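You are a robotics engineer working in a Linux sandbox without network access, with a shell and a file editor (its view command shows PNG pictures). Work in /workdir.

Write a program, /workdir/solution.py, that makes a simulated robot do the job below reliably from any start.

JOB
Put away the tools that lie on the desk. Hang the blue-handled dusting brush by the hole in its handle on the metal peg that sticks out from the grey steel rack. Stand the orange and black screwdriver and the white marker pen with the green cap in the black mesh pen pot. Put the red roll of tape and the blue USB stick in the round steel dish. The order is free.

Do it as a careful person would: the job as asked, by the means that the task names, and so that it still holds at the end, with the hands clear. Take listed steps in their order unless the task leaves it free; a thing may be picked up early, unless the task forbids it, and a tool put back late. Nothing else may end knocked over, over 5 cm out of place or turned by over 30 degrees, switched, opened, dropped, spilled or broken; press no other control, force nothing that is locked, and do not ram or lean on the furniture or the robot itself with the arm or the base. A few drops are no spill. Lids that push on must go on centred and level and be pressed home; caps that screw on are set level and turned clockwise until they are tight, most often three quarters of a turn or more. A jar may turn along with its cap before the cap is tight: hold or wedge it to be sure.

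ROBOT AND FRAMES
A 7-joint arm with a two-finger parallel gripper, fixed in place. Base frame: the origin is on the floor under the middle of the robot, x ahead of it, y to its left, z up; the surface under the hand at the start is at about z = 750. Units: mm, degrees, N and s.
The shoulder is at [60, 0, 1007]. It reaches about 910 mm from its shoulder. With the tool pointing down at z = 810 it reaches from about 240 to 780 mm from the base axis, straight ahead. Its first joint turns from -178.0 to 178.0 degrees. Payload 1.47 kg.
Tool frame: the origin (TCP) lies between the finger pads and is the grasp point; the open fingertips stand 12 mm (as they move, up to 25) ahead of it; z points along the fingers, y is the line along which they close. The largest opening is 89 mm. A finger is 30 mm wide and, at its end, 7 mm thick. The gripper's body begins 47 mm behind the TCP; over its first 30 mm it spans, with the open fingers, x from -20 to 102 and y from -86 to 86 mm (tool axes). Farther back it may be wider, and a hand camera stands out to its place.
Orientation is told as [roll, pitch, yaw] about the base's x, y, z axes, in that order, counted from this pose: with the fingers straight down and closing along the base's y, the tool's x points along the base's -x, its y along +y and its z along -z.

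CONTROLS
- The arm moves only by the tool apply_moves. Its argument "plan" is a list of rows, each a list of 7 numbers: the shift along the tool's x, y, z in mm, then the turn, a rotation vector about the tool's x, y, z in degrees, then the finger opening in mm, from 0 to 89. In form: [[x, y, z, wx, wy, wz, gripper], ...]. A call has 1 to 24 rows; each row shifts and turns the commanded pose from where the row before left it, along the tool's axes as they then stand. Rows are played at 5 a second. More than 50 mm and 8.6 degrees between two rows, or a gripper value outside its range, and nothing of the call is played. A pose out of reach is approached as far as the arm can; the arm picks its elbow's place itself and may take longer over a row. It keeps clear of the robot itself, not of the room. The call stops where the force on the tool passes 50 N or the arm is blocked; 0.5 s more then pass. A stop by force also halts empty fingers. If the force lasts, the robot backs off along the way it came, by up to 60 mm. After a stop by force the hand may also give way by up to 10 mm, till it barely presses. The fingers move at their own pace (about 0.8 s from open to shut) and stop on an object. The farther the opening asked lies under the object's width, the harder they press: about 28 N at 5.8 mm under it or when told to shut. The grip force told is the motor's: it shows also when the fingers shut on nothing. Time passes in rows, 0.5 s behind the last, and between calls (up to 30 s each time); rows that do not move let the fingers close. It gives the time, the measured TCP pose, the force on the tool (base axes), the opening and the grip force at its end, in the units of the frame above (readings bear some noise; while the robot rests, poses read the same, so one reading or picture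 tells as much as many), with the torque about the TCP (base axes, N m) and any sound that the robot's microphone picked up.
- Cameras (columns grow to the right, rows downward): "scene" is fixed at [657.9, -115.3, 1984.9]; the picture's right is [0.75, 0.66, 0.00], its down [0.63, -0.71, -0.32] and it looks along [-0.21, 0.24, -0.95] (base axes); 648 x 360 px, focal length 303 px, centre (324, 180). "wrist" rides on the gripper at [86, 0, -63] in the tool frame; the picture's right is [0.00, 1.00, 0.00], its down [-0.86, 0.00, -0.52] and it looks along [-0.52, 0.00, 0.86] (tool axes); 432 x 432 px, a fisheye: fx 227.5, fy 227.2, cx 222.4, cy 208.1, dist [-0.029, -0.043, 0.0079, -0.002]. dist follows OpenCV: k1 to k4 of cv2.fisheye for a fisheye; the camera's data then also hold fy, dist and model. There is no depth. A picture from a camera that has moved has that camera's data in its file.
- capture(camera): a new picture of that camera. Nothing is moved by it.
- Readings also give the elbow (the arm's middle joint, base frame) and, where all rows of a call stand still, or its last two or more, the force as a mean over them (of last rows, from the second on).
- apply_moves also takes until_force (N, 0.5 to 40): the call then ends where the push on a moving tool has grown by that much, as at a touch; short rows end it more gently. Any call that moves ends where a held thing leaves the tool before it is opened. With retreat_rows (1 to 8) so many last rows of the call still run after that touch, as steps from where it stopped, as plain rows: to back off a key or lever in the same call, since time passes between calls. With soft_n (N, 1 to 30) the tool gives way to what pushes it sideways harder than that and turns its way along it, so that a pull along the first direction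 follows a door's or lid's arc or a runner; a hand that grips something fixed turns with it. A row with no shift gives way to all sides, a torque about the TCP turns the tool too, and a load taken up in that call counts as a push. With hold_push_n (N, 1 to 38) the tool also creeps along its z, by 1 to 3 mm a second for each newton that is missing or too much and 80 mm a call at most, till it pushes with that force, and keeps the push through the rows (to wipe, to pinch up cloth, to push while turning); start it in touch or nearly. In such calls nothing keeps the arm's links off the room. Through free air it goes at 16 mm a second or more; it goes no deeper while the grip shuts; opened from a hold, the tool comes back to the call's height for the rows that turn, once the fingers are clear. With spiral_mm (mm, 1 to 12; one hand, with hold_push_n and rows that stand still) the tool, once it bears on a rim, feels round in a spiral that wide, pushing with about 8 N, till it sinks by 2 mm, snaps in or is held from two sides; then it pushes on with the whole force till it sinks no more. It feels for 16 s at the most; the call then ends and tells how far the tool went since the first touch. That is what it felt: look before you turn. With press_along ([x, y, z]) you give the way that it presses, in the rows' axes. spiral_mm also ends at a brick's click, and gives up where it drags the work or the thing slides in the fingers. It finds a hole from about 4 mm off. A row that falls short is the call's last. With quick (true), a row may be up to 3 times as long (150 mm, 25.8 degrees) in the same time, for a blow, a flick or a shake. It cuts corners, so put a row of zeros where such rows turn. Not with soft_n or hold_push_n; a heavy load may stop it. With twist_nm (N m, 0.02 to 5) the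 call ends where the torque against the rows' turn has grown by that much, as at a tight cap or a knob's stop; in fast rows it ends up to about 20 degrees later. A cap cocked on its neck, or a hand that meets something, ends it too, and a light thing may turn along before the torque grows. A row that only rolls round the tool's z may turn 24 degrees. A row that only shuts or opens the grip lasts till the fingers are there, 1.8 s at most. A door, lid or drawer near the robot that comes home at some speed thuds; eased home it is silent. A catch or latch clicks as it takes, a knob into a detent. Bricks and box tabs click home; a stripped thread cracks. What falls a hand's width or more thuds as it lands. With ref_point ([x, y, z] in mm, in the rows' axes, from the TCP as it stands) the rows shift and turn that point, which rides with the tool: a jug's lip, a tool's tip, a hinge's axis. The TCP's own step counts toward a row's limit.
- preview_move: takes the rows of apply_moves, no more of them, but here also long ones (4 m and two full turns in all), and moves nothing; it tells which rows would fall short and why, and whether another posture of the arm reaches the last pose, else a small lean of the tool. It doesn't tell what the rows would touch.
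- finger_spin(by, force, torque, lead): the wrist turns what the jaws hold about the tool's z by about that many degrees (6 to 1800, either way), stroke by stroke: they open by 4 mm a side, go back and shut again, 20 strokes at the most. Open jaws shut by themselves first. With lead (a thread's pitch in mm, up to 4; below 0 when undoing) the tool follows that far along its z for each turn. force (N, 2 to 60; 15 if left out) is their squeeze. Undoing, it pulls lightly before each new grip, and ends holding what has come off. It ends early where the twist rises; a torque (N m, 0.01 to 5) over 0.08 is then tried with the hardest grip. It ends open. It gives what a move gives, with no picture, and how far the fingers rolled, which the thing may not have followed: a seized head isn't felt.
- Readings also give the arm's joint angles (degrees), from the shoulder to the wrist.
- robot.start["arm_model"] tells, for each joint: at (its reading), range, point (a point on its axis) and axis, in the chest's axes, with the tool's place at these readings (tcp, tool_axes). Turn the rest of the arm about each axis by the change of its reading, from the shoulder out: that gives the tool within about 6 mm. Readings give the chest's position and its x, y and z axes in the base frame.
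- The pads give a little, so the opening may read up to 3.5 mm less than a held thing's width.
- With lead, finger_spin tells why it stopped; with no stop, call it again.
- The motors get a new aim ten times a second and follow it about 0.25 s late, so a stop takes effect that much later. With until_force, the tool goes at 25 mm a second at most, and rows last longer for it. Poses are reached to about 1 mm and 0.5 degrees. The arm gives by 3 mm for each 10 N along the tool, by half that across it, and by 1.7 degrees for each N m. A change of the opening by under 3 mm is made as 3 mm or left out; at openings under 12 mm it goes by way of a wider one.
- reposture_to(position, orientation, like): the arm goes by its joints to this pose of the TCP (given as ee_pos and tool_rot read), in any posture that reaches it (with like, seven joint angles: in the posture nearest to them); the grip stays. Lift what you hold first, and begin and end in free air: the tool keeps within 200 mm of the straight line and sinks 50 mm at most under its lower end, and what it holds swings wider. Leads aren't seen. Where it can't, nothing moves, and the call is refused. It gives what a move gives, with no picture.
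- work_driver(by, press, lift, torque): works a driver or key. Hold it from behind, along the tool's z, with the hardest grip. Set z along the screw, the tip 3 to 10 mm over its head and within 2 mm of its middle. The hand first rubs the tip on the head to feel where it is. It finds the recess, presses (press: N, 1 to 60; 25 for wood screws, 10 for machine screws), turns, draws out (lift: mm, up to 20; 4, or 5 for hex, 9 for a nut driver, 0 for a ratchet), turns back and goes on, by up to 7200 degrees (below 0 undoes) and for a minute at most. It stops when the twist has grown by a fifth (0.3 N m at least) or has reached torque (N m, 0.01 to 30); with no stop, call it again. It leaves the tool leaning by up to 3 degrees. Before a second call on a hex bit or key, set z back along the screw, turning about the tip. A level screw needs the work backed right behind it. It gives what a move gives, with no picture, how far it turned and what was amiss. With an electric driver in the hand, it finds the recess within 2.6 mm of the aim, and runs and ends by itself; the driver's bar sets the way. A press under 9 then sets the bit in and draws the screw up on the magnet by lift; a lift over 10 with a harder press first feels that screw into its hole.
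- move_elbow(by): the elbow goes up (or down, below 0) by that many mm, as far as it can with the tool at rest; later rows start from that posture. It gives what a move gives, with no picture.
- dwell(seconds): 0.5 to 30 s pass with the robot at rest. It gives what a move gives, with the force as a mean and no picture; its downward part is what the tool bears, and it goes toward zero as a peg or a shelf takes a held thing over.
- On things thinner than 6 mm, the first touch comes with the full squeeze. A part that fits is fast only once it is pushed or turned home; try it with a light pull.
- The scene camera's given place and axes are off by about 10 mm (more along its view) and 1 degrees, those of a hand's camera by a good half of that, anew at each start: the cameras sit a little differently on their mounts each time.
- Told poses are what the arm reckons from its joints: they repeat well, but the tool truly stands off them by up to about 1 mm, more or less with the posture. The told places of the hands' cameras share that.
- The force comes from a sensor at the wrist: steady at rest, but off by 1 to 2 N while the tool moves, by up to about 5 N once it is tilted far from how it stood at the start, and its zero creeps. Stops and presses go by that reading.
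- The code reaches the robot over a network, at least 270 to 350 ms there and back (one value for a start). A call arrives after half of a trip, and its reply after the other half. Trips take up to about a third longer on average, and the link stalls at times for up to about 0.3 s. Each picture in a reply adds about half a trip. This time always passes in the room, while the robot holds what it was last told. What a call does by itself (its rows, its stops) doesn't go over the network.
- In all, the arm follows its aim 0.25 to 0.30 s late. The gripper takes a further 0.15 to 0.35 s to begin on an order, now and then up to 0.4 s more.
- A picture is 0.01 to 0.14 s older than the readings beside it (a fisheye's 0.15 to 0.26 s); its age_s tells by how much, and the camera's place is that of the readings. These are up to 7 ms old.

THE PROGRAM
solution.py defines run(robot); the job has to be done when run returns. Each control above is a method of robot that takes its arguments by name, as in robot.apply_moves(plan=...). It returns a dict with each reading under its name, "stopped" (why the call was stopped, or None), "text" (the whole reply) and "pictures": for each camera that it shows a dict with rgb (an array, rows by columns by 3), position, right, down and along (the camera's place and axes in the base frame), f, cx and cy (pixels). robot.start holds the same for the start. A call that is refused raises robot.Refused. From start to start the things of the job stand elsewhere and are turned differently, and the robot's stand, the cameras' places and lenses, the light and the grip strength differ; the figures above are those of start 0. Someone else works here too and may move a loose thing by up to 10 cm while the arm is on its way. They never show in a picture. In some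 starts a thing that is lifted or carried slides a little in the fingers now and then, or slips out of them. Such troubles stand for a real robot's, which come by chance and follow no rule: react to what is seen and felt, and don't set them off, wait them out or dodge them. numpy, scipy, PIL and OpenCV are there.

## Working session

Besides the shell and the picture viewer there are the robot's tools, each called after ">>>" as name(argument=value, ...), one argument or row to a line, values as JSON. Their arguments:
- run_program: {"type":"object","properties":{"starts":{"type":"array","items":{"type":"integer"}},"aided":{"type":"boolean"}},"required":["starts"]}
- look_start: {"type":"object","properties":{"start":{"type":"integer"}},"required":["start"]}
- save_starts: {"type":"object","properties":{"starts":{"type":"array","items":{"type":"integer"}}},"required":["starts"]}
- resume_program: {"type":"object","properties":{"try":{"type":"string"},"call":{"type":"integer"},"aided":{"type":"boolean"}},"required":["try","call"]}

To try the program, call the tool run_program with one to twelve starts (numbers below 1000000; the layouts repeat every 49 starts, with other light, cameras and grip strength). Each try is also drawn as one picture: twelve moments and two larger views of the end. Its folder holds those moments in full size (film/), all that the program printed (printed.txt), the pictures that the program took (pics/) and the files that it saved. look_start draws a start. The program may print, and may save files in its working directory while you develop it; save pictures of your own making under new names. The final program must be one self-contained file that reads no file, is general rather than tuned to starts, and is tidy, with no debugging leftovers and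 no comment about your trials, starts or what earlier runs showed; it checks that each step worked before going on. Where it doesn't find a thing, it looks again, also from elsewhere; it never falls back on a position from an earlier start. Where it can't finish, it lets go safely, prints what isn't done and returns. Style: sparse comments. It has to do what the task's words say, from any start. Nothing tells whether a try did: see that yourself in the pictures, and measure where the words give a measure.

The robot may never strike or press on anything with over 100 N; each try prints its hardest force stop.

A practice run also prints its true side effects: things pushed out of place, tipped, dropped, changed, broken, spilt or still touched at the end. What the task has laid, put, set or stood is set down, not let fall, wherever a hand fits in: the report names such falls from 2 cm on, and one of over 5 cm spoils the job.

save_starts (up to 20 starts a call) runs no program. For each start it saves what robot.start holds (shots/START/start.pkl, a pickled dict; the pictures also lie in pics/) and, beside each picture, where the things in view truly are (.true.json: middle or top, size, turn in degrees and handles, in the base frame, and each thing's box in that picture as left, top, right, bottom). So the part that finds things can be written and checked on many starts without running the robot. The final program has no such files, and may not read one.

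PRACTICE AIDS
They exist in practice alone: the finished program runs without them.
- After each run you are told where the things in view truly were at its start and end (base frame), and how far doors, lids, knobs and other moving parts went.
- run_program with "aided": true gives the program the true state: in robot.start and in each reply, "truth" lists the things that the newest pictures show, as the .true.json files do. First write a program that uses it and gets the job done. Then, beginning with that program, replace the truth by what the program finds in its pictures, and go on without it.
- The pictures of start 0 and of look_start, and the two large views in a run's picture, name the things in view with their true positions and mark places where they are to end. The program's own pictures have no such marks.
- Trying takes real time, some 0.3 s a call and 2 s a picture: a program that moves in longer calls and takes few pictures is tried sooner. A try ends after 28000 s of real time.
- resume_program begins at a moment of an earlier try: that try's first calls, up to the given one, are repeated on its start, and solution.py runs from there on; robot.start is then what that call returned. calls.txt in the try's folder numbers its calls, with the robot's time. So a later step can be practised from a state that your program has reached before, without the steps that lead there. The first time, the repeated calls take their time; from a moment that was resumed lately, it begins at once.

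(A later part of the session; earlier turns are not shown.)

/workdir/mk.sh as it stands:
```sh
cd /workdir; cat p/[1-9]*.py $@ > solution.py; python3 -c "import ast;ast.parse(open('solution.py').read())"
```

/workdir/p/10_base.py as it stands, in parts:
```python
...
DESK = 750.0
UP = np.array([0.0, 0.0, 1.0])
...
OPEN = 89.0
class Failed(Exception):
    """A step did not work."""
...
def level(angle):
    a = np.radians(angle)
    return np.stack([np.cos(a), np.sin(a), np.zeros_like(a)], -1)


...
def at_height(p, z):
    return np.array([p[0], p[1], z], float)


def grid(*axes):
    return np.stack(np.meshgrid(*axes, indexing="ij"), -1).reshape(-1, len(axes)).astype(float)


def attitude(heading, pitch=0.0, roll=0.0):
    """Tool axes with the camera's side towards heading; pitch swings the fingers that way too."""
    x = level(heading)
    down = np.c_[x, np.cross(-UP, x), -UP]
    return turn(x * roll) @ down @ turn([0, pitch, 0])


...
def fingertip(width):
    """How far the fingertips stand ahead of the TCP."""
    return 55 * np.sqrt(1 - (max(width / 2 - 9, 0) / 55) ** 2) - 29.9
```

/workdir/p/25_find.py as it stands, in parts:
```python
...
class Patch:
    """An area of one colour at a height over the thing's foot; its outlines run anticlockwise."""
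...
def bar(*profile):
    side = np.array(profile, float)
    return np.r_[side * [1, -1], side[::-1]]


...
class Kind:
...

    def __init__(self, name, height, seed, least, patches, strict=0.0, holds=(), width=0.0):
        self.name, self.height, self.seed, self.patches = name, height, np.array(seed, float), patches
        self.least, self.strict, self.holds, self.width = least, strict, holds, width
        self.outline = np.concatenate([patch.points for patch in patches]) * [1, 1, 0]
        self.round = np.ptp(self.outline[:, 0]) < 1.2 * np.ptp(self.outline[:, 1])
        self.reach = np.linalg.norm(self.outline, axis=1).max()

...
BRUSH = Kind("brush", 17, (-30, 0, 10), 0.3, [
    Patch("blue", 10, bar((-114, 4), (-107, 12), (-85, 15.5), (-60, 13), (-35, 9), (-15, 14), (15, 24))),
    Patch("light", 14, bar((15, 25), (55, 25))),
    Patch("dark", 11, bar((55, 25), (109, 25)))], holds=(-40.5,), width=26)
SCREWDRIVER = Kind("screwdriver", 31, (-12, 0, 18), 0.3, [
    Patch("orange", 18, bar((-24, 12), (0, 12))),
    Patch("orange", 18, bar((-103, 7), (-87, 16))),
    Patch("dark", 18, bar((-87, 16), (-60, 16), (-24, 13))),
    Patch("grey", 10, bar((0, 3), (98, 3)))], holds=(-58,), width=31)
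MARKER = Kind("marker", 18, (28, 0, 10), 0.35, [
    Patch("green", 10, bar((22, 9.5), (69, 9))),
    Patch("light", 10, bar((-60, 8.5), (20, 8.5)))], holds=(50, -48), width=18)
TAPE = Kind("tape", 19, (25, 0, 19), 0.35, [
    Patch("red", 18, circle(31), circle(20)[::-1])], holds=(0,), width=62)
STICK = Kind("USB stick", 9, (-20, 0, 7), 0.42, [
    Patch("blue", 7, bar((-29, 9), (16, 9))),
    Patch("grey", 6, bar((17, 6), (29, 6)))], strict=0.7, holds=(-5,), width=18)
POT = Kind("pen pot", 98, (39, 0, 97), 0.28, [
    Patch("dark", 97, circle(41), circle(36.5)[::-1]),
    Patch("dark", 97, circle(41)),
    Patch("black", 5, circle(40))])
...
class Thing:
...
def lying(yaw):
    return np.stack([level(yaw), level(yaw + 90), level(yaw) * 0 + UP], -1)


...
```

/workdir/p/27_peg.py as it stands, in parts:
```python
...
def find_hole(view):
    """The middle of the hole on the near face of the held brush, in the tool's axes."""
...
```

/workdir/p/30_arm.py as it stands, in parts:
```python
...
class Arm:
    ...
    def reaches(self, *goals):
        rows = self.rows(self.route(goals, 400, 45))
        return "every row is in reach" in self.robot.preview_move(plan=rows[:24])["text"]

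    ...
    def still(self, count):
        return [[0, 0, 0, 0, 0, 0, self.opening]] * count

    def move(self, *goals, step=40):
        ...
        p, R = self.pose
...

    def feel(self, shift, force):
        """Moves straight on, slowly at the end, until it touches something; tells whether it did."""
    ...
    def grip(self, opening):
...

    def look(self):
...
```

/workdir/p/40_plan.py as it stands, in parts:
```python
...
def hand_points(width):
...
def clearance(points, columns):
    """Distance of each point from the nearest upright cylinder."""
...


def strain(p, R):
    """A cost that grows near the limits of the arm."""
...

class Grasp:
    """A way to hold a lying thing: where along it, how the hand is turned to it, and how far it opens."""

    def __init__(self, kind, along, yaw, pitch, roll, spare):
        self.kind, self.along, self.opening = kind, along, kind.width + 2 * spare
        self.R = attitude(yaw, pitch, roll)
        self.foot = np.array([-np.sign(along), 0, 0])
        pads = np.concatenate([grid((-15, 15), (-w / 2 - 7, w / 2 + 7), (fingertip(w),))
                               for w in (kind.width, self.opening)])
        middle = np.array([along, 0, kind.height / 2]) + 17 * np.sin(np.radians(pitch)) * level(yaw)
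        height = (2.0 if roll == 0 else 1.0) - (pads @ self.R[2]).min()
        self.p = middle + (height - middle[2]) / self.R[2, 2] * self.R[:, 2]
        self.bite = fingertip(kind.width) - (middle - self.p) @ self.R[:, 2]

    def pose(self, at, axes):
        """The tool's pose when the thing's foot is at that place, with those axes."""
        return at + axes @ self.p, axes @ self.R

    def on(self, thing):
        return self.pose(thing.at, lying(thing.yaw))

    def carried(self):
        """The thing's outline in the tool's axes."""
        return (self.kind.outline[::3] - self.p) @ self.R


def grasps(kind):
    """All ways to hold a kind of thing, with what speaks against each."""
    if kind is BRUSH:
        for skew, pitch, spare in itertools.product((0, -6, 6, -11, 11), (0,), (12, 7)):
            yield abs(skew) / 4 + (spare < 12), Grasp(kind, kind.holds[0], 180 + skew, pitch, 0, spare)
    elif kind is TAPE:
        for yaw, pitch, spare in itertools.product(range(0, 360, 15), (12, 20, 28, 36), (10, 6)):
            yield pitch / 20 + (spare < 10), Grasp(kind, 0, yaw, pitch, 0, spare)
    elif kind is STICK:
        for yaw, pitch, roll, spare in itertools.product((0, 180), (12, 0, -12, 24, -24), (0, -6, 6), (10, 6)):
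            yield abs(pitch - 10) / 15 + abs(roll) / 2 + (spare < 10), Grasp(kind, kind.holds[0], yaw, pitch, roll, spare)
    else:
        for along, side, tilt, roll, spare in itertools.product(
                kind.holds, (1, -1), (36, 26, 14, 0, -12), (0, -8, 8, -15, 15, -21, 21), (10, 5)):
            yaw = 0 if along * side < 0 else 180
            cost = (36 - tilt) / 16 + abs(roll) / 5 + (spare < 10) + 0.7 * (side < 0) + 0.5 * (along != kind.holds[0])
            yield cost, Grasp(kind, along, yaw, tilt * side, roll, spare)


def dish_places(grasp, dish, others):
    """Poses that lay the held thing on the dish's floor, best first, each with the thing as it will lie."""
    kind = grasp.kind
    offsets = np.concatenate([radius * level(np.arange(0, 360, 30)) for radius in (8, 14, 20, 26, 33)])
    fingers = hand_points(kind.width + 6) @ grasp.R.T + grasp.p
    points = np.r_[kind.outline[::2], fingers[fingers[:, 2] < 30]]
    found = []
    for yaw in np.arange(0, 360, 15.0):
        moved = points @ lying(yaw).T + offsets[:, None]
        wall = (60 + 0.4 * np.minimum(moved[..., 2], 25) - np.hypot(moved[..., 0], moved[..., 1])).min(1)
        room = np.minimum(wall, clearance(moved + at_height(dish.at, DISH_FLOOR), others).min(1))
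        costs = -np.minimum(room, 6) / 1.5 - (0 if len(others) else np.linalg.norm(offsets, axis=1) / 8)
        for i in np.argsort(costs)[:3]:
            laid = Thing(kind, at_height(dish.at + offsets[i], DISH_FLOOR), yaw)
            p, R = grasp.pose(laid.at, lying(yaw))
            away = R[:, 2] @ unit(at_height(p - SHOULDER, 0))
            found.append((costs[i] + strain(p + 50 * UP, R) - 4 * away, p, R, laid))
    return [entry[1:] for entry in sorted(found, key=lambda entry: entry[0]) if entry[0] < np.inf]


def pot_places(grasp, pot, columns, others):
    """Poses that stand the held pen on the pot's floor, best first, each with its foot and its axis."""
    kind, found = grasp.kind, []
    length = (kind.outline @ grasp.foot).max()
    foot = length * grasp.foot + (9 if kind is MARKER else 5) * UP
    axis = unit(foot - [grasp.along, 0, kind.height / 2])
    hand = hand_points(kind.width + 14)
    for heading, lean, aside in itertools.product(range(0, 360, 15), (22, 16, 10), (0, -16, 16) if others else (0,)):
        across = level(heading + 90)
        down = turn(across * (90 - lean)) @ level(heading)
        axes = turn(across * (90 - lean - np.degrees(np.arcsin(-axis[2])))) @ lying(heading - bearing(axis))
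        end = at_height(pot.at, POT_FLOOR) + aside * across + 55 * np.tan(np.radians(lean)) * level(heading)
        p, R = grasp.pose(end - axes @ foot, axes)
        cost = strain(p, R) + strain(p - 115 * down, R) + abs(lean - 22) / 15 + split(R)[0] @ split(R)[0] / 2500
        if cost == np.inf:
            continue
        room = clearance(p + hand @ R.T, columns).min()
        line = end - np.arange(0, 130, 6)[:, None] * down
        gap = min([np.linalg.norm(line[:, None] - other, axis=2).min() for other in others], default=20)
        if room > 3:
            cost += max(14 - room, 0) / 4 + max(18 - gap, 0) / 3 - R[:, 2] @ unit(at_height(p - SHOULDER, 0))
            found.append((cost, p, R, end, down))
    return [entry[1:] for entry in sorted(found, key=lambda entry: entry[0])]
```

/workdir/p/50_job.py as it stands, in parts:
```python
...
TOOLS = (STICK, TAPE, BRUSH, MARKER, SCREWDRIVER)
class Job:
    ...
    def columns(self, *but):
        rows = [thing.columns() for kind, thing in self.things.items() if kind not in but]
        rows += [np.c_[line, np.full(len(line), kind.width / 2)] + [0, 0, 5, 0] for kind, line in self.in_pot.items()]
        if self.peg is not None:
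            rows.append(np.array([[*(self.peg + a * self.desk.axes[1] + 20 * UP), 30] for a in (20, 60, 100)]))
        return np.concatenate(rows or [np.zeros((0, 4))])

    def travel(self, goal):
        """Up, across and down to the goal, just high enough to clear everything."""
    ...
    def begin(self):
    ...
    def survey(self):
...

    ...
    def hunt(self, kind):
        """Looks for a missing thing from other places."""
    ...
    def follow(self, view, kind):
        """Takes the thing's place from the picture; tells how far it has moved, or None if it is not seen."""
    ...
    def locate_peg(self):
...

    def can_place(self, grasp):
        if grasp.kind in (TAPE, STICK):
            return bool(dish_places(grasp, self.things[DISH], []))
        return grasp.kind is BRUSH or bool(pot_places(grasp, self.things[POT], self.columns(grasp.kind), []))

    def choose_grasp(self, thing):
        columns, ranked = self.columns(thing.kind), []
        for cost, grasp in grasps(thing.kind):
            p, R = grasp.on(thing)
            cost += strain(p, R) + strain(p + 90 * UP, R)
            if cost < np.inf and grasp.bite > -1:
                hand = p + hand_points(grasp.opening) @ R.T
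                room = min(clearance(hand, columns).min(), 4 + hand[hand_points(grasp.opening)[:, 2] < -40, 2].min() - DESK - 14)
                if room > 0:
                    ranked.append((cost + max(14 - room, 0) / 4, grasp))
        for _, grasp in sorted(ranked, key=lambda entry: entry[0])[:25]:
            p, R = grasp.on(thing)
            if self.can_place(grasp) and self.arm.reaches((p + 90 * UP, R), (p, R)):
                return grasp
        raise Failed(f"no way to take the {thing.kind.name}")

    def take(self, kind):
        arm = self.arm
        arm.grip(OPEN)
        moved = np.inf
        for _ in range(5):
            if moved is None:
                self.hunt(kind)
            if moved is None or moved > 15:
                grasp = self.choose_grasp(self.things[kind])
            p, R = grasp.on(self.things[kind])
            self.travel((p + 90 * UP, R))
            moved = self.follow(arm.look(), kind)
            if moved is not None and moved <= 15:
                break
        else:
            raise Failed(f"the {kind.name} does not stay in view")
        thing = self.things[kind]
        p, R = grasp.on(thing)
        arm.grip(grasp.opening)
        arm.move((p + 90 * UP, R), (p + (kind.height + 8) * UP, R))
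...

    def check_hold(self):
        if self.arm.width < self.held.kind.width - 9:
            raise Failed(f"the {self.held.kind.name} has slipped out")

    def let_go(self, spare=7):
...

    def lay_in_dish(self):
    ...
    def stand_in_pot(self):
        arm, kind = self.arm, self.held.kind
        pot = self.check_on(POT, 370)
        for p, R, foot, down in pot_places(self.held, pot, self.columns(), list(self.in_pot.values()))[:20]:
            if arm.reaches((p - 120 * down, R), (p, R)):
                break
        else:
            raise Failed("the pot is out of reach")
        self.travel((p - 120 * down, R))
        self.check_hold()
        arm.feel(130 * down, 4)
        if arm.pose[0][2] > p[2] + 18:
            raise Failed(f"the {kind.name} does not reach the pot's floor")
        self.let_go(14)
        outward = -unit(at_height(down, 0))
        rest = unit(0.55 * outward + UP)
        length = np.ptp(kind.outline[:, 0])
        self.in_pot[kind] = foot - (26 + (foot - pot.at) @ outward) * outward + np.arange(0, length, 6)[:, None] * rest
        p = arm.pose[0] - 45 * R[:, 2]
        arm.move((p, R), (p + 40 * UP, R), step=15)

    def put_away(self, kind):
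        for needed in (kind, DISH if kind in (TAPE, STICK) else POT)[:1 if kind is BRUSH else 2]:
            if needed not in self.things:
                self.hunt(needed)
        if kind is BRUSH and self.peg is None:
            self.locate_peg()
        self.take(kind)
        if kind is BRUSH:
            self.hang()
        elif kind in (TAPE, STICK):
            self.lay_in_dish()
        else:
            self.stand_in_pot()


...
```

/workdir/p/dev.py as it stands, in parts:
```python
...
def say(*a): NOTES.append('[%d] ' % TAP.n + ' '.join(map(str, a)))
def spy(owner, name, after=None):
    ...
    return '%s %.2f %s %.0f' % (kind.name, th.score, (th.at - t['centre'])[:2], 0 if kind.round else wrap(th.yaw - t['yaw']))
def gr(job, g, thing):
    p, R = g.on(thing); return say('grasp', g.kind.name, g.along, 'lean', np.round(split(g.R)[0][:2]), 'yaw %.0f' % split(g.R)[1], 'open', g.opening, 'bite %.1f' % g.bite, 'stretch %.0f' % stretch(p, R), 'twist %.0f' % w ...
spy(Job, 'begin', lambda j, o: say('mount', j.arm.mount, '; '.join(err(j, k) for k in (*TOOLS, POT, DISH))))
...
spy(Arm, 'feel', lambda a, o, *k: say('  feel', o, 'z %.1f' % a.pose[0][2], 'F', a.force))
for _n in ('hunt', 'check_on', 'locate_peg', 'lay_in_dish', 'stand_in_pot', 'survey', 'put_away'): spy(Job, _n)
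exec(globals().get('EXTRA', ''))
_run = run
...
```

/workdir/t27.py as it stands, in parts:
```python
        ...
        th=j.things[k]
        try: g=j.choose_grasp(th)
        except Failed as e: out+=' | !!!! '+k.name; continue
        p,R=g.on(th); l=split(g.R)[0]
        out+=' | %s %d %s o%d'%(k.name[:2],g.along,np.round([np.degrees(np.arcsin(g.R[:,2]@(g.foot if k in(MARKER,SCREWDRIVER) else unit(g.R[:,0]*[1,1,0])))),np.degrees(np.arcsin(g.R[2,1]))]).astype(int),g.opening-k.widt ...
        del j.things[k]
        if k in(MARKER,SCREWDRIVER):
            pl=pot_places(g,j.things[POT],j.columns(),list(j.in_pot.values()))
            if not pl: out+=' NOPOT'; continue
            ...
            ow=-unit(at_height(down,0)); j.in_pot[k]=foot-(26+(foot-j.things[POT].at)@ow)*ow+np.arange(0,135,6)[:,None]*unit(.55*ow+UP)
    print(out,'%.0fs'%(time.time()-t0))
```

```bash
cd /workdir; python3 - <<'E'
s=open('/workdir/p/25_find.py').read()
s=s.replace('''    Patch("green", 10, bar((22, 9.5), (69, 9))),
    Patch("light", 10, bar((-60, 8.5), (20, 8.5)))], holds=(50, -48), width=18)''','''    Patch("green", 10, bar((22, 9.5), (69, 9)), bar((-68, 7), (-60, 8))),
    Patch("light", 10, bar((-60, 8.5), (20, 8.5)))])''')
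s=s.replace(', holds=(-40.5,), width=26)',')').replace(', holds=(-58,), width=31)',')').replace(', holds=(0,), width=62)',')').replace(', holds=(-5,), width=18)',')')
s=s.replace("strict=0.0, holds=(), width=0.0)","strict=0.0)").replace("self.least, self.strict, self.holds, self.width = least, strict, holds, width","self.least, self.strict = least, strict")
open('/workdir/p/25_find.py','w').write(s)

s=open('/workdir/p/40_plan.py').read()
i=s.index('class Grasp:'); j=s.index('    def pose(self')
s=s[:i]+'''class Grasp:
    """A way to hold a lying thing: where along it, how wide it is there, and how the hand is turned to it."""

    def __init__(self, kind, along, width, spare, yaw, pitch, roll=0):
        self.kind, self.along, self.width, self.opening = kind, along, width, width + 2 * spare
        self.R = attitude(yaw, pitch, roll)
        self.foot = np.array([-np.sign(along), 0, 0])
        middle = np.array([along, 0, kind.height / 2])
        aim = middle + 17 * np.sin(np.radians(pitch)) * level(yaw)
        pads = np.concatenate([grid((-15, 15), (-w / 2 - 7, w / 2 + 7), (fingertip(w),)) for w in (width, self.opening)])
        height = (1.0 if roll else 2.0) - (pads @ self.R[2]).min()
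        self.p = aim + (height - aim[2]) / self.R[2, 2] * self.R[:, 2]
        self.bite = ((self.p - middle + pads[:4] @ self.R.T) @ attitude(yaw, 0, roll)[:, 2]).max()

'''+s[j:]
i=s.index('def grasps(kind)'); j=s.index('def dish_places')
s=s[:i]+'''def grasps(kind, any_way):
    """The ways to hold a kind of thing, with what speaks against each; any_way adds those that only serve to shift it."""
    options = itertools.product
    if kind is BRUSH and any_way:
        for (along, width), spare, yaw, pitch, roll in options(
                ((-5, 38), (35, 51), (-40, 26), (-80, 31)), (10, 6), (0, 180), (0, 20, -20), (0, -12, 12)):
            cost = abs(along) / 40 + abs(pitch) / 20 + abs(roll) / 6 + (spare < 10)
            yield cost, Grasp(kind, along, width, spare, yaw, pitch, roll)
    elif kind is BRUSH:
        for spare, skew in options((11, 7), (0, -6, 6, -11, 11)):
            yield abs(skew) / 4 + (spare < 10), Grasp(kind, -40.5, 26, spare, 180 + skew, 0)
    elif kind is TAPE:
        for spare, yaw, pitch in options((10, 6), range(0, 360, 15), (12, 20, 28, 36, 0, -15)):
            yield abs(pitch - 12) / 20 + (spare < 10), Grasp(kind, 0, 62, spare, yaw, pitch)
    elif kind is STICK:
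        for spare, yaw, pitch in options((10, 6), range(0, 360, 90), (12, 0, -12, 24, -24)):
            along, width = (0, 58) if yaw % 180 else (-5, 18)
            yield abs(pitch - 10) / 15 + (spare < 10) + 3 * (width > 18), Grasp(kind, along, width, spare, yaw, pitch)
    else:
        holds = ((-58, 31),) if kind is SCREWDRIVER else ((54, 18), (-54, 18), (5, 18))[:2 + any_way]
        for (along, width), spare, side, tilt, roll in options(
                holds, (10, 5), (1, -1), (36, 26, 14, 0, -12, -26), (0, -8, 8, -15, 15, -21, 21)):
            cost = (36 - tilt) / 16 + abs(roll) / 5 + (spare < 10) + 0.7 * (side < 0) + 0.5 * (along != holds[0][0])
            if any_way or tilt > -20:
                yield cost, Grasp(kind, along, width, spare, 0 if along * side < 0 else 180, tilt * side, roll)


def grasp_cost(grasp, thing, columns):
    p, R = grasp.on(thing)
    cost = strain(p, R) + strain(p + 90 * UP, R)
    if cost == np.inf or grasp.bite < 2.4:
        return np.inf
    points = hand_points(grasp.opening)
    hand = p + points @ R.T
    room = min(clearance(hand, columns).min(), hand[points[:, 2] < -40, 2].min() - DESK - 10)
    return cost + max(14 - room, 0) / 4 + max(6 - grasp.bite, 0) / 2 if room > 1 else np.inf


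'''+s[j:]
s=s.replace("hand_points(kind.width + 6) @","hand_points(grasp.width + 6) @").replace("hand_points(kind.width + 14)","hand_points(grasp.width + 14)")
s=s.replace('''    hand = hand_points(grasp.width + 14)
''','''    hand = hand_points(grasp.width + 14)
    columns = np.r_[columns, np.c_[pot.at + 39 * level(np.arange(0, 360, 10)) + POT.height * UP, np.full(36, 3)]]
''')
open('/workdir/p/40_plan.py','w').write(s)

s=open('/workdir/p/50_job.py').read()
s=s.replace("np.full(len(line), kind.width / 2)","np.full(len(line), kind.height / 2)")
i=s.index('    def can_place'); j=s.index('    def check_hold')
s=s[:i]+'''    def can_place(self, grasp):
        if grasp.kind in (TAPE, STICK):
            return bool(dish_places(grasp, self.things[DISH], []))
        return grasp.kind is BRUSH or bool(pot_places(grasp, self.things[POT], self.columns(grasp.kind, POT), []))

    def choose_grasp(self, thing):
        """The best grasp, and whether the thing can be put away with it or has to be shifted first."""
        columns = self.columns(thing.kind)
        for any_way in (False, True):
            ranked = [(cost + grasp_cost(grasp, thing, columns), grasp) for cost, grasp in grasps(thing.kind, any_way)]
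            for cost, grasp in sorted(ranked, key=lambda entry: entry[0])[:25]:
                p, R = grasp.on(thing)
                if cost < np.inf and (any_way or self.can_place(grasp)) and self.arm.reaches((p + 90 * UP, R), (p, R)):
                    return grasp, not any_way
        raise Failed(f"there is no way to take the {thing.kind.name}")

    def take(self, kind):
        arm = self.arm
        arm.grip(OPEN)
        moved = np.inf
        for _ in range(5):
            if moved is None:
                self.hunt(kind)
            if moved is None or moved > 12:
                grasp, final = self.choose_grasp(self.things[kind])
            p, R = grasp.on(self.things[kind])
            self.travel((p + 90 * UP, R))
            moved = self.follow(arm.look(), kind)
            if moved is not None and moved <= 12:
                break
        else:
            raise Failed(f"the {kind.name} does not stay in view")
        p, R = grasp.on(self.things[kind])
        arm.grip(grasp.opening)
        arm.move((p + 90 * UP, R), (p + (kind.height + 8) * UP, R))
        arm.feel(p - arm.pose[0], 5)
        if arm.pose[0][2] > p[2] + 3.5:
            raise Failed(f"something is under the fingers at the {kind.name}")
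        arm.grip(0)
        if abs(arm.width - grasp.width) > 6:
            raise Failed(f"the {kind.name} is not between the fingers")
        self.held, self.source = grasp, self.things.pop(kind)
        arm.move((p + 40 * UP, R), step=15)
        self.check_hold()
        return final

    def lay_on_desk(self):
        """Puts the held thing on a free spot from which it is easy to take."""
        arm, grasp, columns = self.arm, self.held, self.columns()
        kind, ranked = grasp.kind, []
        easy = sorted(grasps(kind, False), key=lambda entry: entry[0])[0][1]
        for at, yaw in itertools.product(self.desk.at(grid(np.arange(90, 640, 35), np.arange(60, 220, 35), [DESK])), range(0, 360, 30)):
            thing = Thing(kind, at, yaw)
            outline = at + kind.outline[::3] @ lying(thing.yaw).T
            room = clearance(outline, columns).min()
            if room > 20 and self.desk.holds(outline - 35 * (self.desk.axes[0] + self.desk.axes[1]), 225).all():
                cost = grasp_cost(grasp, thing, columns) + (0 if kind.round else grasp_cost(easy, thing, columns))
                ranked.append((cost + np.linalg.norm(at - self.source.at) / 150 + max(50 - room, 0) / 15, thing))
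        for cost, thing in sorted(ranked, key=lambda entry: entry[0])[:15] + [(0, self.source)]:
            p, R = grasp.on(thing)
            if cost < np.inf and arm.reaches((p + 45 * UP, R), (p, R)):
                break
        self.travel((p + 45 * UP, R))
        arm.feel(-49 * UP, 3.5)
        self.let_go(10)
        self.things[kind] = thing
        arm.move((p + 60 * UP, R), step=15)

'''+s[j:]
s=s.replace("self.held.kind.width - 9","self.held.width - 10").replace("pot_places(self.held, pot, self.columns(),","pot_places(self.held, pot, self.columns(POT),")
i=s.index('    def put_away')
s=s[:i]+'''    # ---- the brush

    def aim_at_peg(self, R):
        """Measures the hole and the peg's end from both sides of the handle; gives the hole in the tool's axes."""
        arm = self.arm
        hole, views = np.array([61.0, 0, 10]), []
        for aside in (34, -34):
            p = self.peg - R @ (hole + [0, aside, 34])
            if not views:
                self.travel((p - 90 * self.desk.axes[1], R))
            arm.move((p, R))
            views.append(arm.look())
            self.check_hold()
            hole = find_hole(views[-1])
        tip, score = find_peg_end(views, self.peg)
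        if score < 3:
            raise Failed("the peg's end is not in view")
        self.peg = tip
        return hole

    def thread(self, R, hole):
        """Feeds the hole over the peg's end in small steps, giving way to what pushes sideways."""
        arm = self.arm
        flush = self.peg - R @ hole
        arm.move((flush - 34 * R[:, 2], R), (flush - 20 * R[:, 2], R), step=12)
        rest, offset, depth, blocked = arm.force, np.zeros(3), -20.0, 0
        while depth < 5:
            depth += 1.5
            arm.move((flush + R @ offset + depth * R[:, 2], R))
            push = (arm.force - rest) @ R
            aside = np.hypot(*push[:2])
            if aside > 0.5:
                offset[:2] += push[:2] * min(0.25, 0.7 / aside)
            if push[2] < -1.3 and depth < 2:
                blocked += 1
                depth -= 3
                if blocked > 6:
                    raise Failed("the hole does not go over the peg")
                arm.move((flush + R @ offset + depth * R[:, 2], R))

    def work_round_bend(self):
        """The hole fits closely, so it is rocked to and fro while the hand pushes it on to the level part."""
        arm, inward = self.arm, self.desk.axes[1]
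        bend = self.peg + 13 * (inward - UP)
        for _ in range(14):
            p, R = arm.pose
            pads = p + 17.5 * R[:, 2]
            if (pads - self.peg) @ inward > 16:
                return
            slope = np.degrees(np.arctan2(bend[2] - pads[2], (bend - pads) @ inward))
            swing = np.clip(min(slope - 2, 72) - np.degrees(np.arccos(-R[2, 2])), 0, 8)
            arm.play([[0, 0, 0, 0, swing, 0, 0]] + arm.still(1), ref_point=[0, 0, 17.5])
            p, R = arm.pose
            rocking = [[0, 0, 0, 0, 0, 4 * way, 0] for way in (1, 1, -1, -1, -1, -1, 1, 1)]
            arm.play(rocking + arm.still(1), ref_point=((bend - p) @ R).tolist(), hold_push_n=20)
            self.check_hold()

    def hang(self):
        arm = self.arm
        R = attitude(self.desk.heading, 46)
        self.thread(R, self.aim_at_peg(R))
        self.work_round_bend()
        self.let_go(36)
        p, R = arm.pose
        arm.move((p - 45 * R[:, 2], R), (p - 45 * R[:, 2] - 70 * self.desk.axes[1], attitude(self.desk.heading, 50)), step=15)
        arm.look()

    def put_away(self, kind):
        for needed in (kind, DISH if kind in (TAPE, STICK) else POT)[:1 if kind is BRUSH else 2]:
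            if needed not in self.things:
                self.hunt(needed)
        if kind is BRUSH and self.peg is None:
            self.locate_peg()
        if not self.take(kind):
            self.lay_on_desk()
            if not self.take(kind):
                raise Failed(f"the {kind.name} cannot be held in the right way")
        if kind is BRUSH:
            self.hang()
        elif kind in (TAPE, STICK):
            self.lay_in_dish()
        else:
            self.stand_in_pot()


def run(robot):
    job = Job(robot)
    job.begin()
    for kind in TOOLS:
        job.put_away(kind)
    job.survey()
'''
open('/workdir/p/50_job.py','w').write(s)
s=open('/workdir/p/dev.py').read()
s=s.replace("def gr(job, g, thing):\n    p, R = g.on(thing); return say('grasp', g.kind.name,","def gr(job, g, thing):\n    g, final = g; p, R = g.on(thing); return say('grasp' if final else 'SHIFT', g.kind.name,")
s=s.replace("'survey', 'put_away')","'survey', 'put_away', 'hang', 'lay_on_desk')")
s=s.replace("exec(globals()","""def true_tip(j):
    t = TAP.truth['rack peg']; return at_height(np.array(t['top']) - 47 * level(t['yaw'] + 90), 1138.3)
def pegnote(j): return (j.peg - true_tip(j)) @ j.desk.axes.T if 'rack peg' in TAP.truth else j.peg
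spy(Job, 'locate_peg', lambda j, o: say('peg', pegnote(j)))
spy(Job, 'aim_at_peg', lambda j, o, R: say('peg', pegnote(j), 'hole', o))
spy(Job, 'thread'); spy(Job, 'work_round_bend')
_fe = find_peg_end
def find_peg_end(*a):
    o = _fe(*a); say('  end score %.1f' % o[1]); return o
_play = Arm.play
def play(a, rows, **k):
    o = _play(a, rows, **k); j = TAP.job; p, R = a.pose
    if TAP.tag == 'thread': say('    th', (p - j.peg) @ R, 'F', a.force @ R)
    if TAP.tag == 'work_round_bend' and 'hold_push_n' in k: say('    bend', (p + 17.5 * R[:, 2] - j.peg) @ j.desk.axes.T, 'pitch %.0f' % np.degrees(np.arccos(-R[2, 2])), 'F', a.force @ R, a.width)
    return o
Arm.play = play
exec(globals()""")
open('/workdir/p/dev.py','w').write(s)
s=open('/workdir/t27.py').read()
s=s.replace("try: g=j.choose_grasp(th)","try: g,fin=j.choose_grasp(th)").replace("g.opening-k.width)","g.opening-g.width)+('' if fin else ' SHIFT')").replace("j.columns(),list","j.columns(POT),list").replace("    print(out,","    print(out.replace(' | US -5 [12  0] o20','').replace(' | ta 0 [12  0] o20','').replace(' | br -40 [0 0] o22','').replace(' o20',''),")
open('/workdir/t27.py','w').write(s)
E
./mk.sh p/dev.py; python3 t27.py | cut -d']' -f2-
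```

```text
 0.0 | US -5 [24  0] | ma -54 [26  8] T42 L22 | sc -58 [26  0] T38 L22 1s
 0.0 | ma -54 [36  0] T31 L22 | sc -58 [0 0] T64 L22 1s
 -0.5 | ma 54 [26  0] T41 L22 | sc -58 [0 0] T64 L22 1s
 -0.5 | ta 0 [20  0] | ma -54 [26  0] T41 L22 | sc -58 [0 0] T64 L22 1s
 0.0 | ma 54 [36 -8] T32 L22 | sc -58 [14  0] T50 L22 1s
 0.0 | US -5 [0 0] | ma 54 [36  0] T31 L22 | sc -58 [36  0] T28 L22 1s
 0.0 | US 0 [-12   0] | ma -54 [36  0] T31 L22 | sc -58 [14  0] T50 L22 1s
 0.5 | US -5 [0 0] | ma 54 [36  0] T31 L22 | sc -58 [ 26 -15] T39 L22 1s
 0.5 | ma -54 [36  0] T31 L22 | sc -58 [-12   0] T76 L22 1s
 0.0 | US -5 [24  0] | ma 54 [ 14 -15] o10 T54 L22 | sc -58 [36  0] T28 L22 1s
 -0.5 | ma 54 [36  0] T31 L22 | sc -58 [0 0] T64 L22 1s
 0.0 | US -5 [24  0] | ma 54 [36  0] T31 L22 | sc -58 [26  0] T38 L22 1s
 0.5 | ma -54 [36  0] T31 L22 | sc -58 [26  0] T38 L22 1s
 0.0 | US -5 [0 0] | ma -54 [36  0] T31 L22 | sc -58 [36  0] T28 L22 2s
 0.0 | ma -54 [36  0] T31 L22 | sc -58 [14  0] T50 L22 1s
 -0.5 | ma -54 [26  0] T41 L22 | sc -58 [36  0] T28 L22 1s
 0.0 | ma -54 [14  0] T53 L22 | sc -58 [0 0] T64 L22 1s
 0.5 | ma 54 [36  0] T31 L22 | sc -58 [36  0] T28 L22 1s
 -0.5 | ma 54 [14  0] T53 L22 | sc -58 [36  0] T28 L22 1s
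 -0.5 | ta 0 [28  0] | ma 54 [36  0] T31 L22 | sc -58 [-12   0] T76 L22 1s
 0.0 | US -5 [24  0] | ma 54 [-12   0] T79 L22 | sc -58 [-12   0] T88 L10 1s
 0.0 | ma 54 [36  0] T31 L22 | sc -58 [0 0] T64 L22 1s
 0.0 | ma -54 [36  0] T31 L22 | sc -58 [-12  -8] T82 L16 1s
 -0.5 | ma -54 [36  0] T31 L22 | sc -58 [36  0] T28 L22 1s
 0.5 | ma 54 [36  0] T31 L22 | sc -58 [-12 -21] T77 L22 1s
 -0.5 | ma 54 [36  0] T31 L22 | sc -58 [36 15] T29 L22 1s
 -0.5 | ta 0 [28  0] | ma -54 [36  0] T31 L22 | sc -58 [14  0] T50 L22 1s
 -0.5 | ma -54 [36  0] T31 L22 | sc -58 [ 26 -15] T39 L22 1s
 0.0 | ma 54 [14 15] o10 T54 L22 | sc -58 [36  0] T28 L22 1s
 -0.5 | ma -54 [36  0] T31 L22 | sc -58 [36 -8] T28 L22 1s
 0.0 | ta 0 [36  0] | br -80 [20  0] SHIFT | ma -54 [36  0] T31 L22 | sc -58 [14  0] T50 L22 1s
 0.0 | ma 54 [36  0] T31 L22 | sc -58 [26  0] T38 L22 1s
 0.0 | US -5 [0 0] | ma -54 [36  0] T31 L22 | sc -58 [36  0] T28 L22 1s
 -0.5 | ma 54 [14  0] T53 L22 | sc -58 [36  0] T28 L22 1s
 -1.0 | ta 0 [20  0] | ma -54 [36  0] T31 L22 | sc -58 [36  0] T28 L22 1s
 0.0 | ma -54 [36  0] T31 L22 | sc -58 [14  0] T50 L22 1s
 -0.5 | ma 54 [36  0] T31 L22 | sc -58 [36  0] T28 L22 1s
 0.5 | ta 0 [0 0] | ma -54 [14 15] o10 T60 L16 | sc -58 [26  0] T38 L22 1s
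 0.5 | US -5 [0 0] | ma -54 [36  0] T31 L22 | sc -58 [36  0] T28 L22 1s
 0.5 | US -5 [24  0] | ma -54 [26  0] T41 L22 | sc -58 [36  0] T28 L22 1s
```

>>> run_program(
  starts=[0],
  aided=true,
)

```text
start 0: the program ran to its end; ended at 140 s after 73 calls; force stops 0; side effects: none; picture: runs/021_start0/film.png
truly, at the start (base frame, mm): dusting brush middle [382.0, 142.0, 758.0], turned -45.0 degrees; rack peg top [332.0, 446.0, 1124.0], turned -45.0 degrees; cross screwdriver middle [547.0, -75.0, 765.0], turned -57.0 degrees; pen pot middle [568.0, 102.0, 799.0], turned -159.0 degrees; marker pen middle [740.0, -209.0, 759.0], turned 69.0 degrees; insulating tape middle [635.0, -15.0, 759.0], turned 80.0 degrees; steel parts dish middle [534.0, 371.0, 771.0], turned -45.0 degrees; usb stick middle [513.0, 173.0, 754.0], turned 22.0 degrees
truly, at the end (base frame, mm): dusting brush middle [384.0, 141.0, 758.0], turned -46.0 degrees; rack peg top [332.0, 446.0, 1124.0], turned -45.0 degrees; cross screwdriver middle [547.0, -75.0, 765.0], turned -57.0 degrees; pen pot middle [568.0, 102.0, 799.0], turned -159.0 degrees; marker pen middle [740.0, -209.0, 759.0], turned 69.0 degrees; insulating tape middle [551.0, 362.0, 778.0], turned -12.0 degrees; steel parts dish middle [534.0, 371.0, 771.0], turned -45.0 degrees; usb stick middle [520.0, 400.0, 772.0], turned 42.0 degrees; case screw middle [529.0, 350.0, 768.0], turned 55.0 degrees; patch lead middle [667.0, 256.0, 753.0]; paper ball middle [548.0, 496.0, 768.0]; left patch plug middle [713.0, 303.0, 757.0], turned -45.0 degrees; right patch plug middle [783.0, 232.0, 757.0], turned -45.0 degrees; hard drive middle [797.0, 111.0, 760.0], turned -43.0 degrees
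truly, parts that move: label print button slides from 0 (shut) to 2 (open) mm: -0 at the start, -0 to -0 on the way, -0 at the end; cable tester power switch slides from 0 (shut) to 12 (open) mm: 0 at the start, 0 to 0 on the way, 0 at the end; desk lamp switch slides from 0 (shut) to 2 (open) mm: -0 at the start, -0 to -0 on the way, -0 at the end; cable test button slides from 0 (shut) to 2 (open) mm: -0 at the start, -0 to -0 on the way, -0 at the end
 line 1087, in run
    try: _run(TAP)
         ~~~~^^^^^
  File "solution.py", line 1003, in run
    job.put_away(kind)
    ~~~~~~~~~~~~^^^^^^
  File "solution.py", line 1043, in wrapped
    try: out = fn(self, *a, **k)
               ~~^^^^^^^^^^^^^^^
  File "solution.py", line 987, in put_away
    if not self.take(kind):
           ~~~~~~~~~^^^^^^
  File "solution.py", line 1043, in wrapped
    try: out = fn(self, *a, **k)
               ~~^^^^^^^^^^^^^^^
  File "solution.py", line 842, in take
    self.check_hold()
    ~~~~~~~~~~~~~~~^^
  File "solution.py", line 869, in check_hold
    raise Failed(f"the {self.held.kind.name} has slipped out")
<run_path>.Failed: the brush has slipped out

[73] !! FAILED in take the brush has slipped out
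```

```bash
cd /workdir; cat runs/021_start0/notes.txt; wc -l p/*.py
```

```text
[12] mount [-0.3 -0.7 -5.9 -0.2  0.   0.1] USB stick 0.66 [-2.2  1.9] 0; tape 0.81 [-1.4  2.8] 0; brush 0.70 [-2.1 -0.8] -0; marker 0.78 [-3.   0.5] -1; screwdriver 0.62 [-1.3  0.2] -1; pen pot 0.61 [-1.   1.9] 0; dish 0.78 [-1.9  0.9] 0
[14] grasp USB stick -5 lean [  0. -24.] yaw 0 open 38 bite 2.5 stretch 305 twist 1
[17]   follow USB stick 0.64 [-2.7  0.6] -0 moved 2
[21]   feel False z 781.5 F [-0.1  0.2  0. ]
[23] took USB stick w 18.0
[26]    in hand [1.9 1.5 1. ] tilt 9 vs 9 w 18.0
[26]   follow dish 0.47 [ 0.6 -0.4] 0 moved 3
[29]    stopped: stopped in row 11: the force on the tool changed by as much as was asked; the commanded pose now lies on the row's line, as far along as the tool got
[30]   feel True z 803.7 F [-0.1  0.2  1.1]
[31] let go at [511.1 392.2 803.6] lean 24 J [ 41.  27.   1. 121.   8.   9. -11.]
[34] grasp tape 0 lean [10. -6.] yaw 60 open 82 bite 7.5 stretch 475 twist 61
[37]   follow tape 0.69 [-0.2 -0.5] 0 moved 3
[41]   feel False z 774.9 F [ 0.  -0.1 -0.1]
[43] took tape w 60.9
[46]    in hand [ 0.9  0.6 -0.1] tilt 21 vs 11 w 60.9
[46]   follow dish 0.43 [-0.   1.6] 0 moved 2
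[49]    stopped: stopped in row 11: the force on the tool changed by as much as was asked; the commanded pose now lies on the row's line, as far along as the tool got
[50]   feel True z 797.5 F [-0.1 -0.2  0.9]
[51] let go at [550.2 362.  797.6] lean 12 J [47. 36. -9. 98. -9. 43. 77.]
[62] peg [ 0.7 -2.3  0.9]
[64] grasp brush -40.5 lean [ 0. -0.] yaw 180 open 48 bite 6.5 stretch 262 twist 105
[67]   follow brush 0.55 [ 3.5 -3.7] 0 moved 6
[71]   feel False z 776.7 F [ 0.  -0.2 -0. ]
[73]    stopped: stopped in row 5: the held thing left the tool; the commanded pose is now the measured one
[73] !! FAILED in take the brush has slipped out
cpu 12
   81 p/10_base.py
   92 p/20_view.py
  159 p/25_find.py
   32 p/26_desk.py
   68 p/27_peg.py
   84 p/30_arm.py
  145 p/40_plan.py
  343 p/50_job.py
   87 p/dev.py
   41 p/x_survey.py
 1132 total
```

View /workdir/runs/021_start0/film.png

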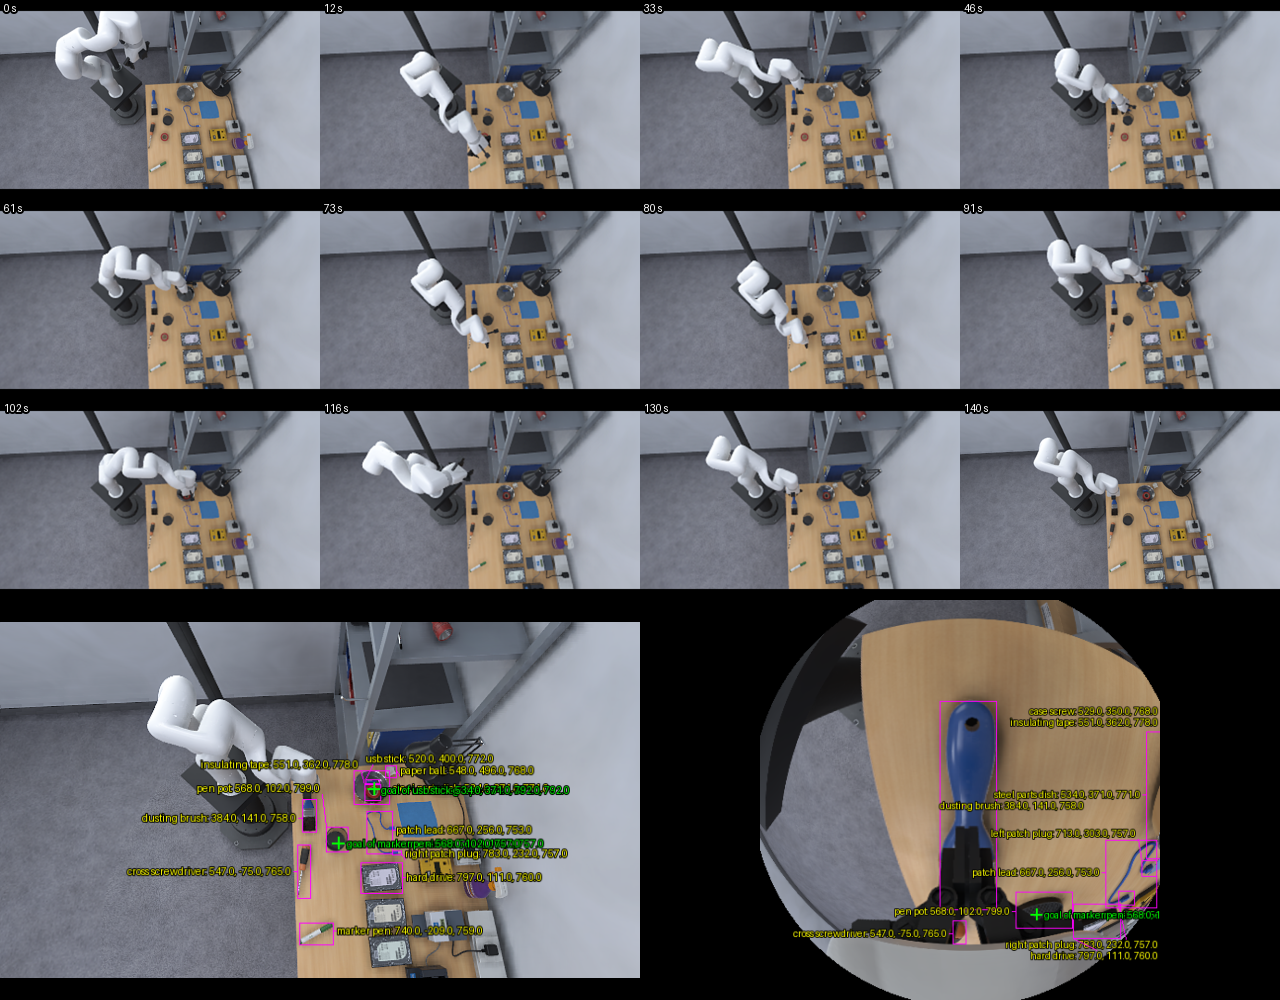

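```bash
cd /workdir; tail -8 runs/021_start0/calls.txt; cp solution.py v/sol_full.py; cat p/10_base.py p/20_view.py p/30_arm.py > solution.py; cat >> solution.py <<'E'

def run(robot):
    np.set_printoptions(precision=1, suppress=True)
    arm = Arm(robot); arm.opening = 48
    def rep(tag):
        t = [t for t in robot.capture(camera='wrist')['truth'] if t['name'] == 'dusting brush'][0]
        print(tag, arm.pose[0], arm.width, arm.state['finger_force'], arm.force, t['centre'], t['tilt'], t['yaw'], arm.state['stopped'])
    rep('start'); arm.grip(0); rep('shut'); arm.play(arm.still(3)); rep('wait')
    for i in range(5):
        arm.play([[0, 0, -10, 0, 0, 0, 0]] + arm.still(2)); rep('up')
E
```

```text
66 127.6 s dwell
67 127.9 s capture
68 130.5 s apply_moves
69 132.3 s apply_moves
70 135.3 s apply_moves
71 136.5 s apply_moves
72 138.1 s apply_moves
73 139.6 s apply_moves
```

>>> resume_program(
  try="runs/021_start0",
  call=71,
  aided=true,
)

```text
start 0: the program ran to its end; ended at 151 s after 15 calls; force stops 0; side effects: none; picture: runs/022_start0/film.png
truly, at the start (base frame, mm): dusting brush middle [382.0, 142.0, 758.0], turned -45.0 degrees; rack peg top [332.0, 446.0, 1124.0], turned -45.0 degrees; cross screwdriver middle [547.0, -75.0, 765.0], turned -57.0 degrees; pen pot middle [568.0, 102.0, 799.0], turned -159.0 degrees; marker pen middle [740.0, -209.0, 759.0], turned 69.0 degrees; insulating tape middle [635.0, -15.0, 759.0], turned 80.0 degrees; steel parts dish middle [534.0, 371.0, 771.0], turned -45.0 degrees; usb stick middle [513.0, 173.0, 754.0], turned 22.0 degrees
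truly, at the end (base frame, mm): dusting brush middle [385.0, 142.0, 758.0], turned -43.0 degrees; rack peg top [332.0, 446.0, 1124.0], turned -45.0 degrees; cross screwdriver middle [547.0, -75.0, 765.0], turned -57.0 degrees; pen pot middle [568.0, 102.0, 799.0], turned -159.0 degrees; marker pen middle [740.0, -209.0, 759.0], turned 69.0 degrees; insulating tape middle [551.0, 362.0, 778.0], turned -12.0 degrees; steel parts dish middle [534.0, 371.0, 771.0], turned -45.0 degrees; usb stick middle [520.0, 400.0, 772.0], turned 42.0 degrees; case screw middle [529.0, 350.0, 768.0], turned 55.0 degrees; case screw middle [527.0, 392.0, 768.0], turned -25.0 degrees; patch lead middle [667.0, 256.0, 753.0]; paper ball middle [548.0, 496.0, 768.0]; left patch plug middle [713.0, 303.0, 757.0], turned -45.0 degrees; right patch plug middle [783.0, 232.0, 757.0], turned -45.0 degrees; hard drive middle [797.0, 111.0, 760.0], turned -43.0 degrees
truly, parts that move: label print button slides from 0 (shut) to 2 (open) mm: -0 at the start, -0 to -0 on the way, -0 at the end; cable test button slides from 0 (shut) to 2 (open) mm: -0 at the start, -0 to -0 on the way, -0 at the end
start [356.4 167.3 776.4] 48.1 0.1 [ 0.  -0.2 -0. ] [382.0, 142.0, 758.0] 0 -45.0 None
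shut [356.4 167.3 776.4] 27.3 28.0 [ 0.1 -0.3 -0. ] [382.0, 142.0, 758.0] 1 -45.0 None
wait [356.4 167.3 776.4] 27.3 28.2 [ 0.  -0.2  0. ] [382.0, 142.0, 758.0] 1 -45.0 None
up [357.2 167.5 788.7] 0.0 22.3 [-0.2 -0.3  1.8] [385.0, 142.0, 758.0] 0 -44.0 stopped in row 3: the held thing left the tool; the commanded pose is now the measured one
up [357.  167.4 798.1] 0.0 22.3 [-0.4 -0.4 -0.3] [385.0, 142.0, 758.0] 0 -43.0 stopped in row 2: the held thing left the tool; the commanded pose is now the measured one
up [356.7 167.4 808. ] 0.0 22.8 [-0.3 -0.3 -0.1] [385.0, 142.0, 758.0] 0 -43.0 None
up [356.8 167.7 817.9] 0.0 22.7 [-0.1 -0.5 -0.2] [385.0, 142.0, 758.0] 0 -43.0 None
up [356.6 167.3 828. ] 0.0 22.4 [-0.2 -0.4 -0.2] [385.0, 142.0, 758.0] 0 -43.0 None
```

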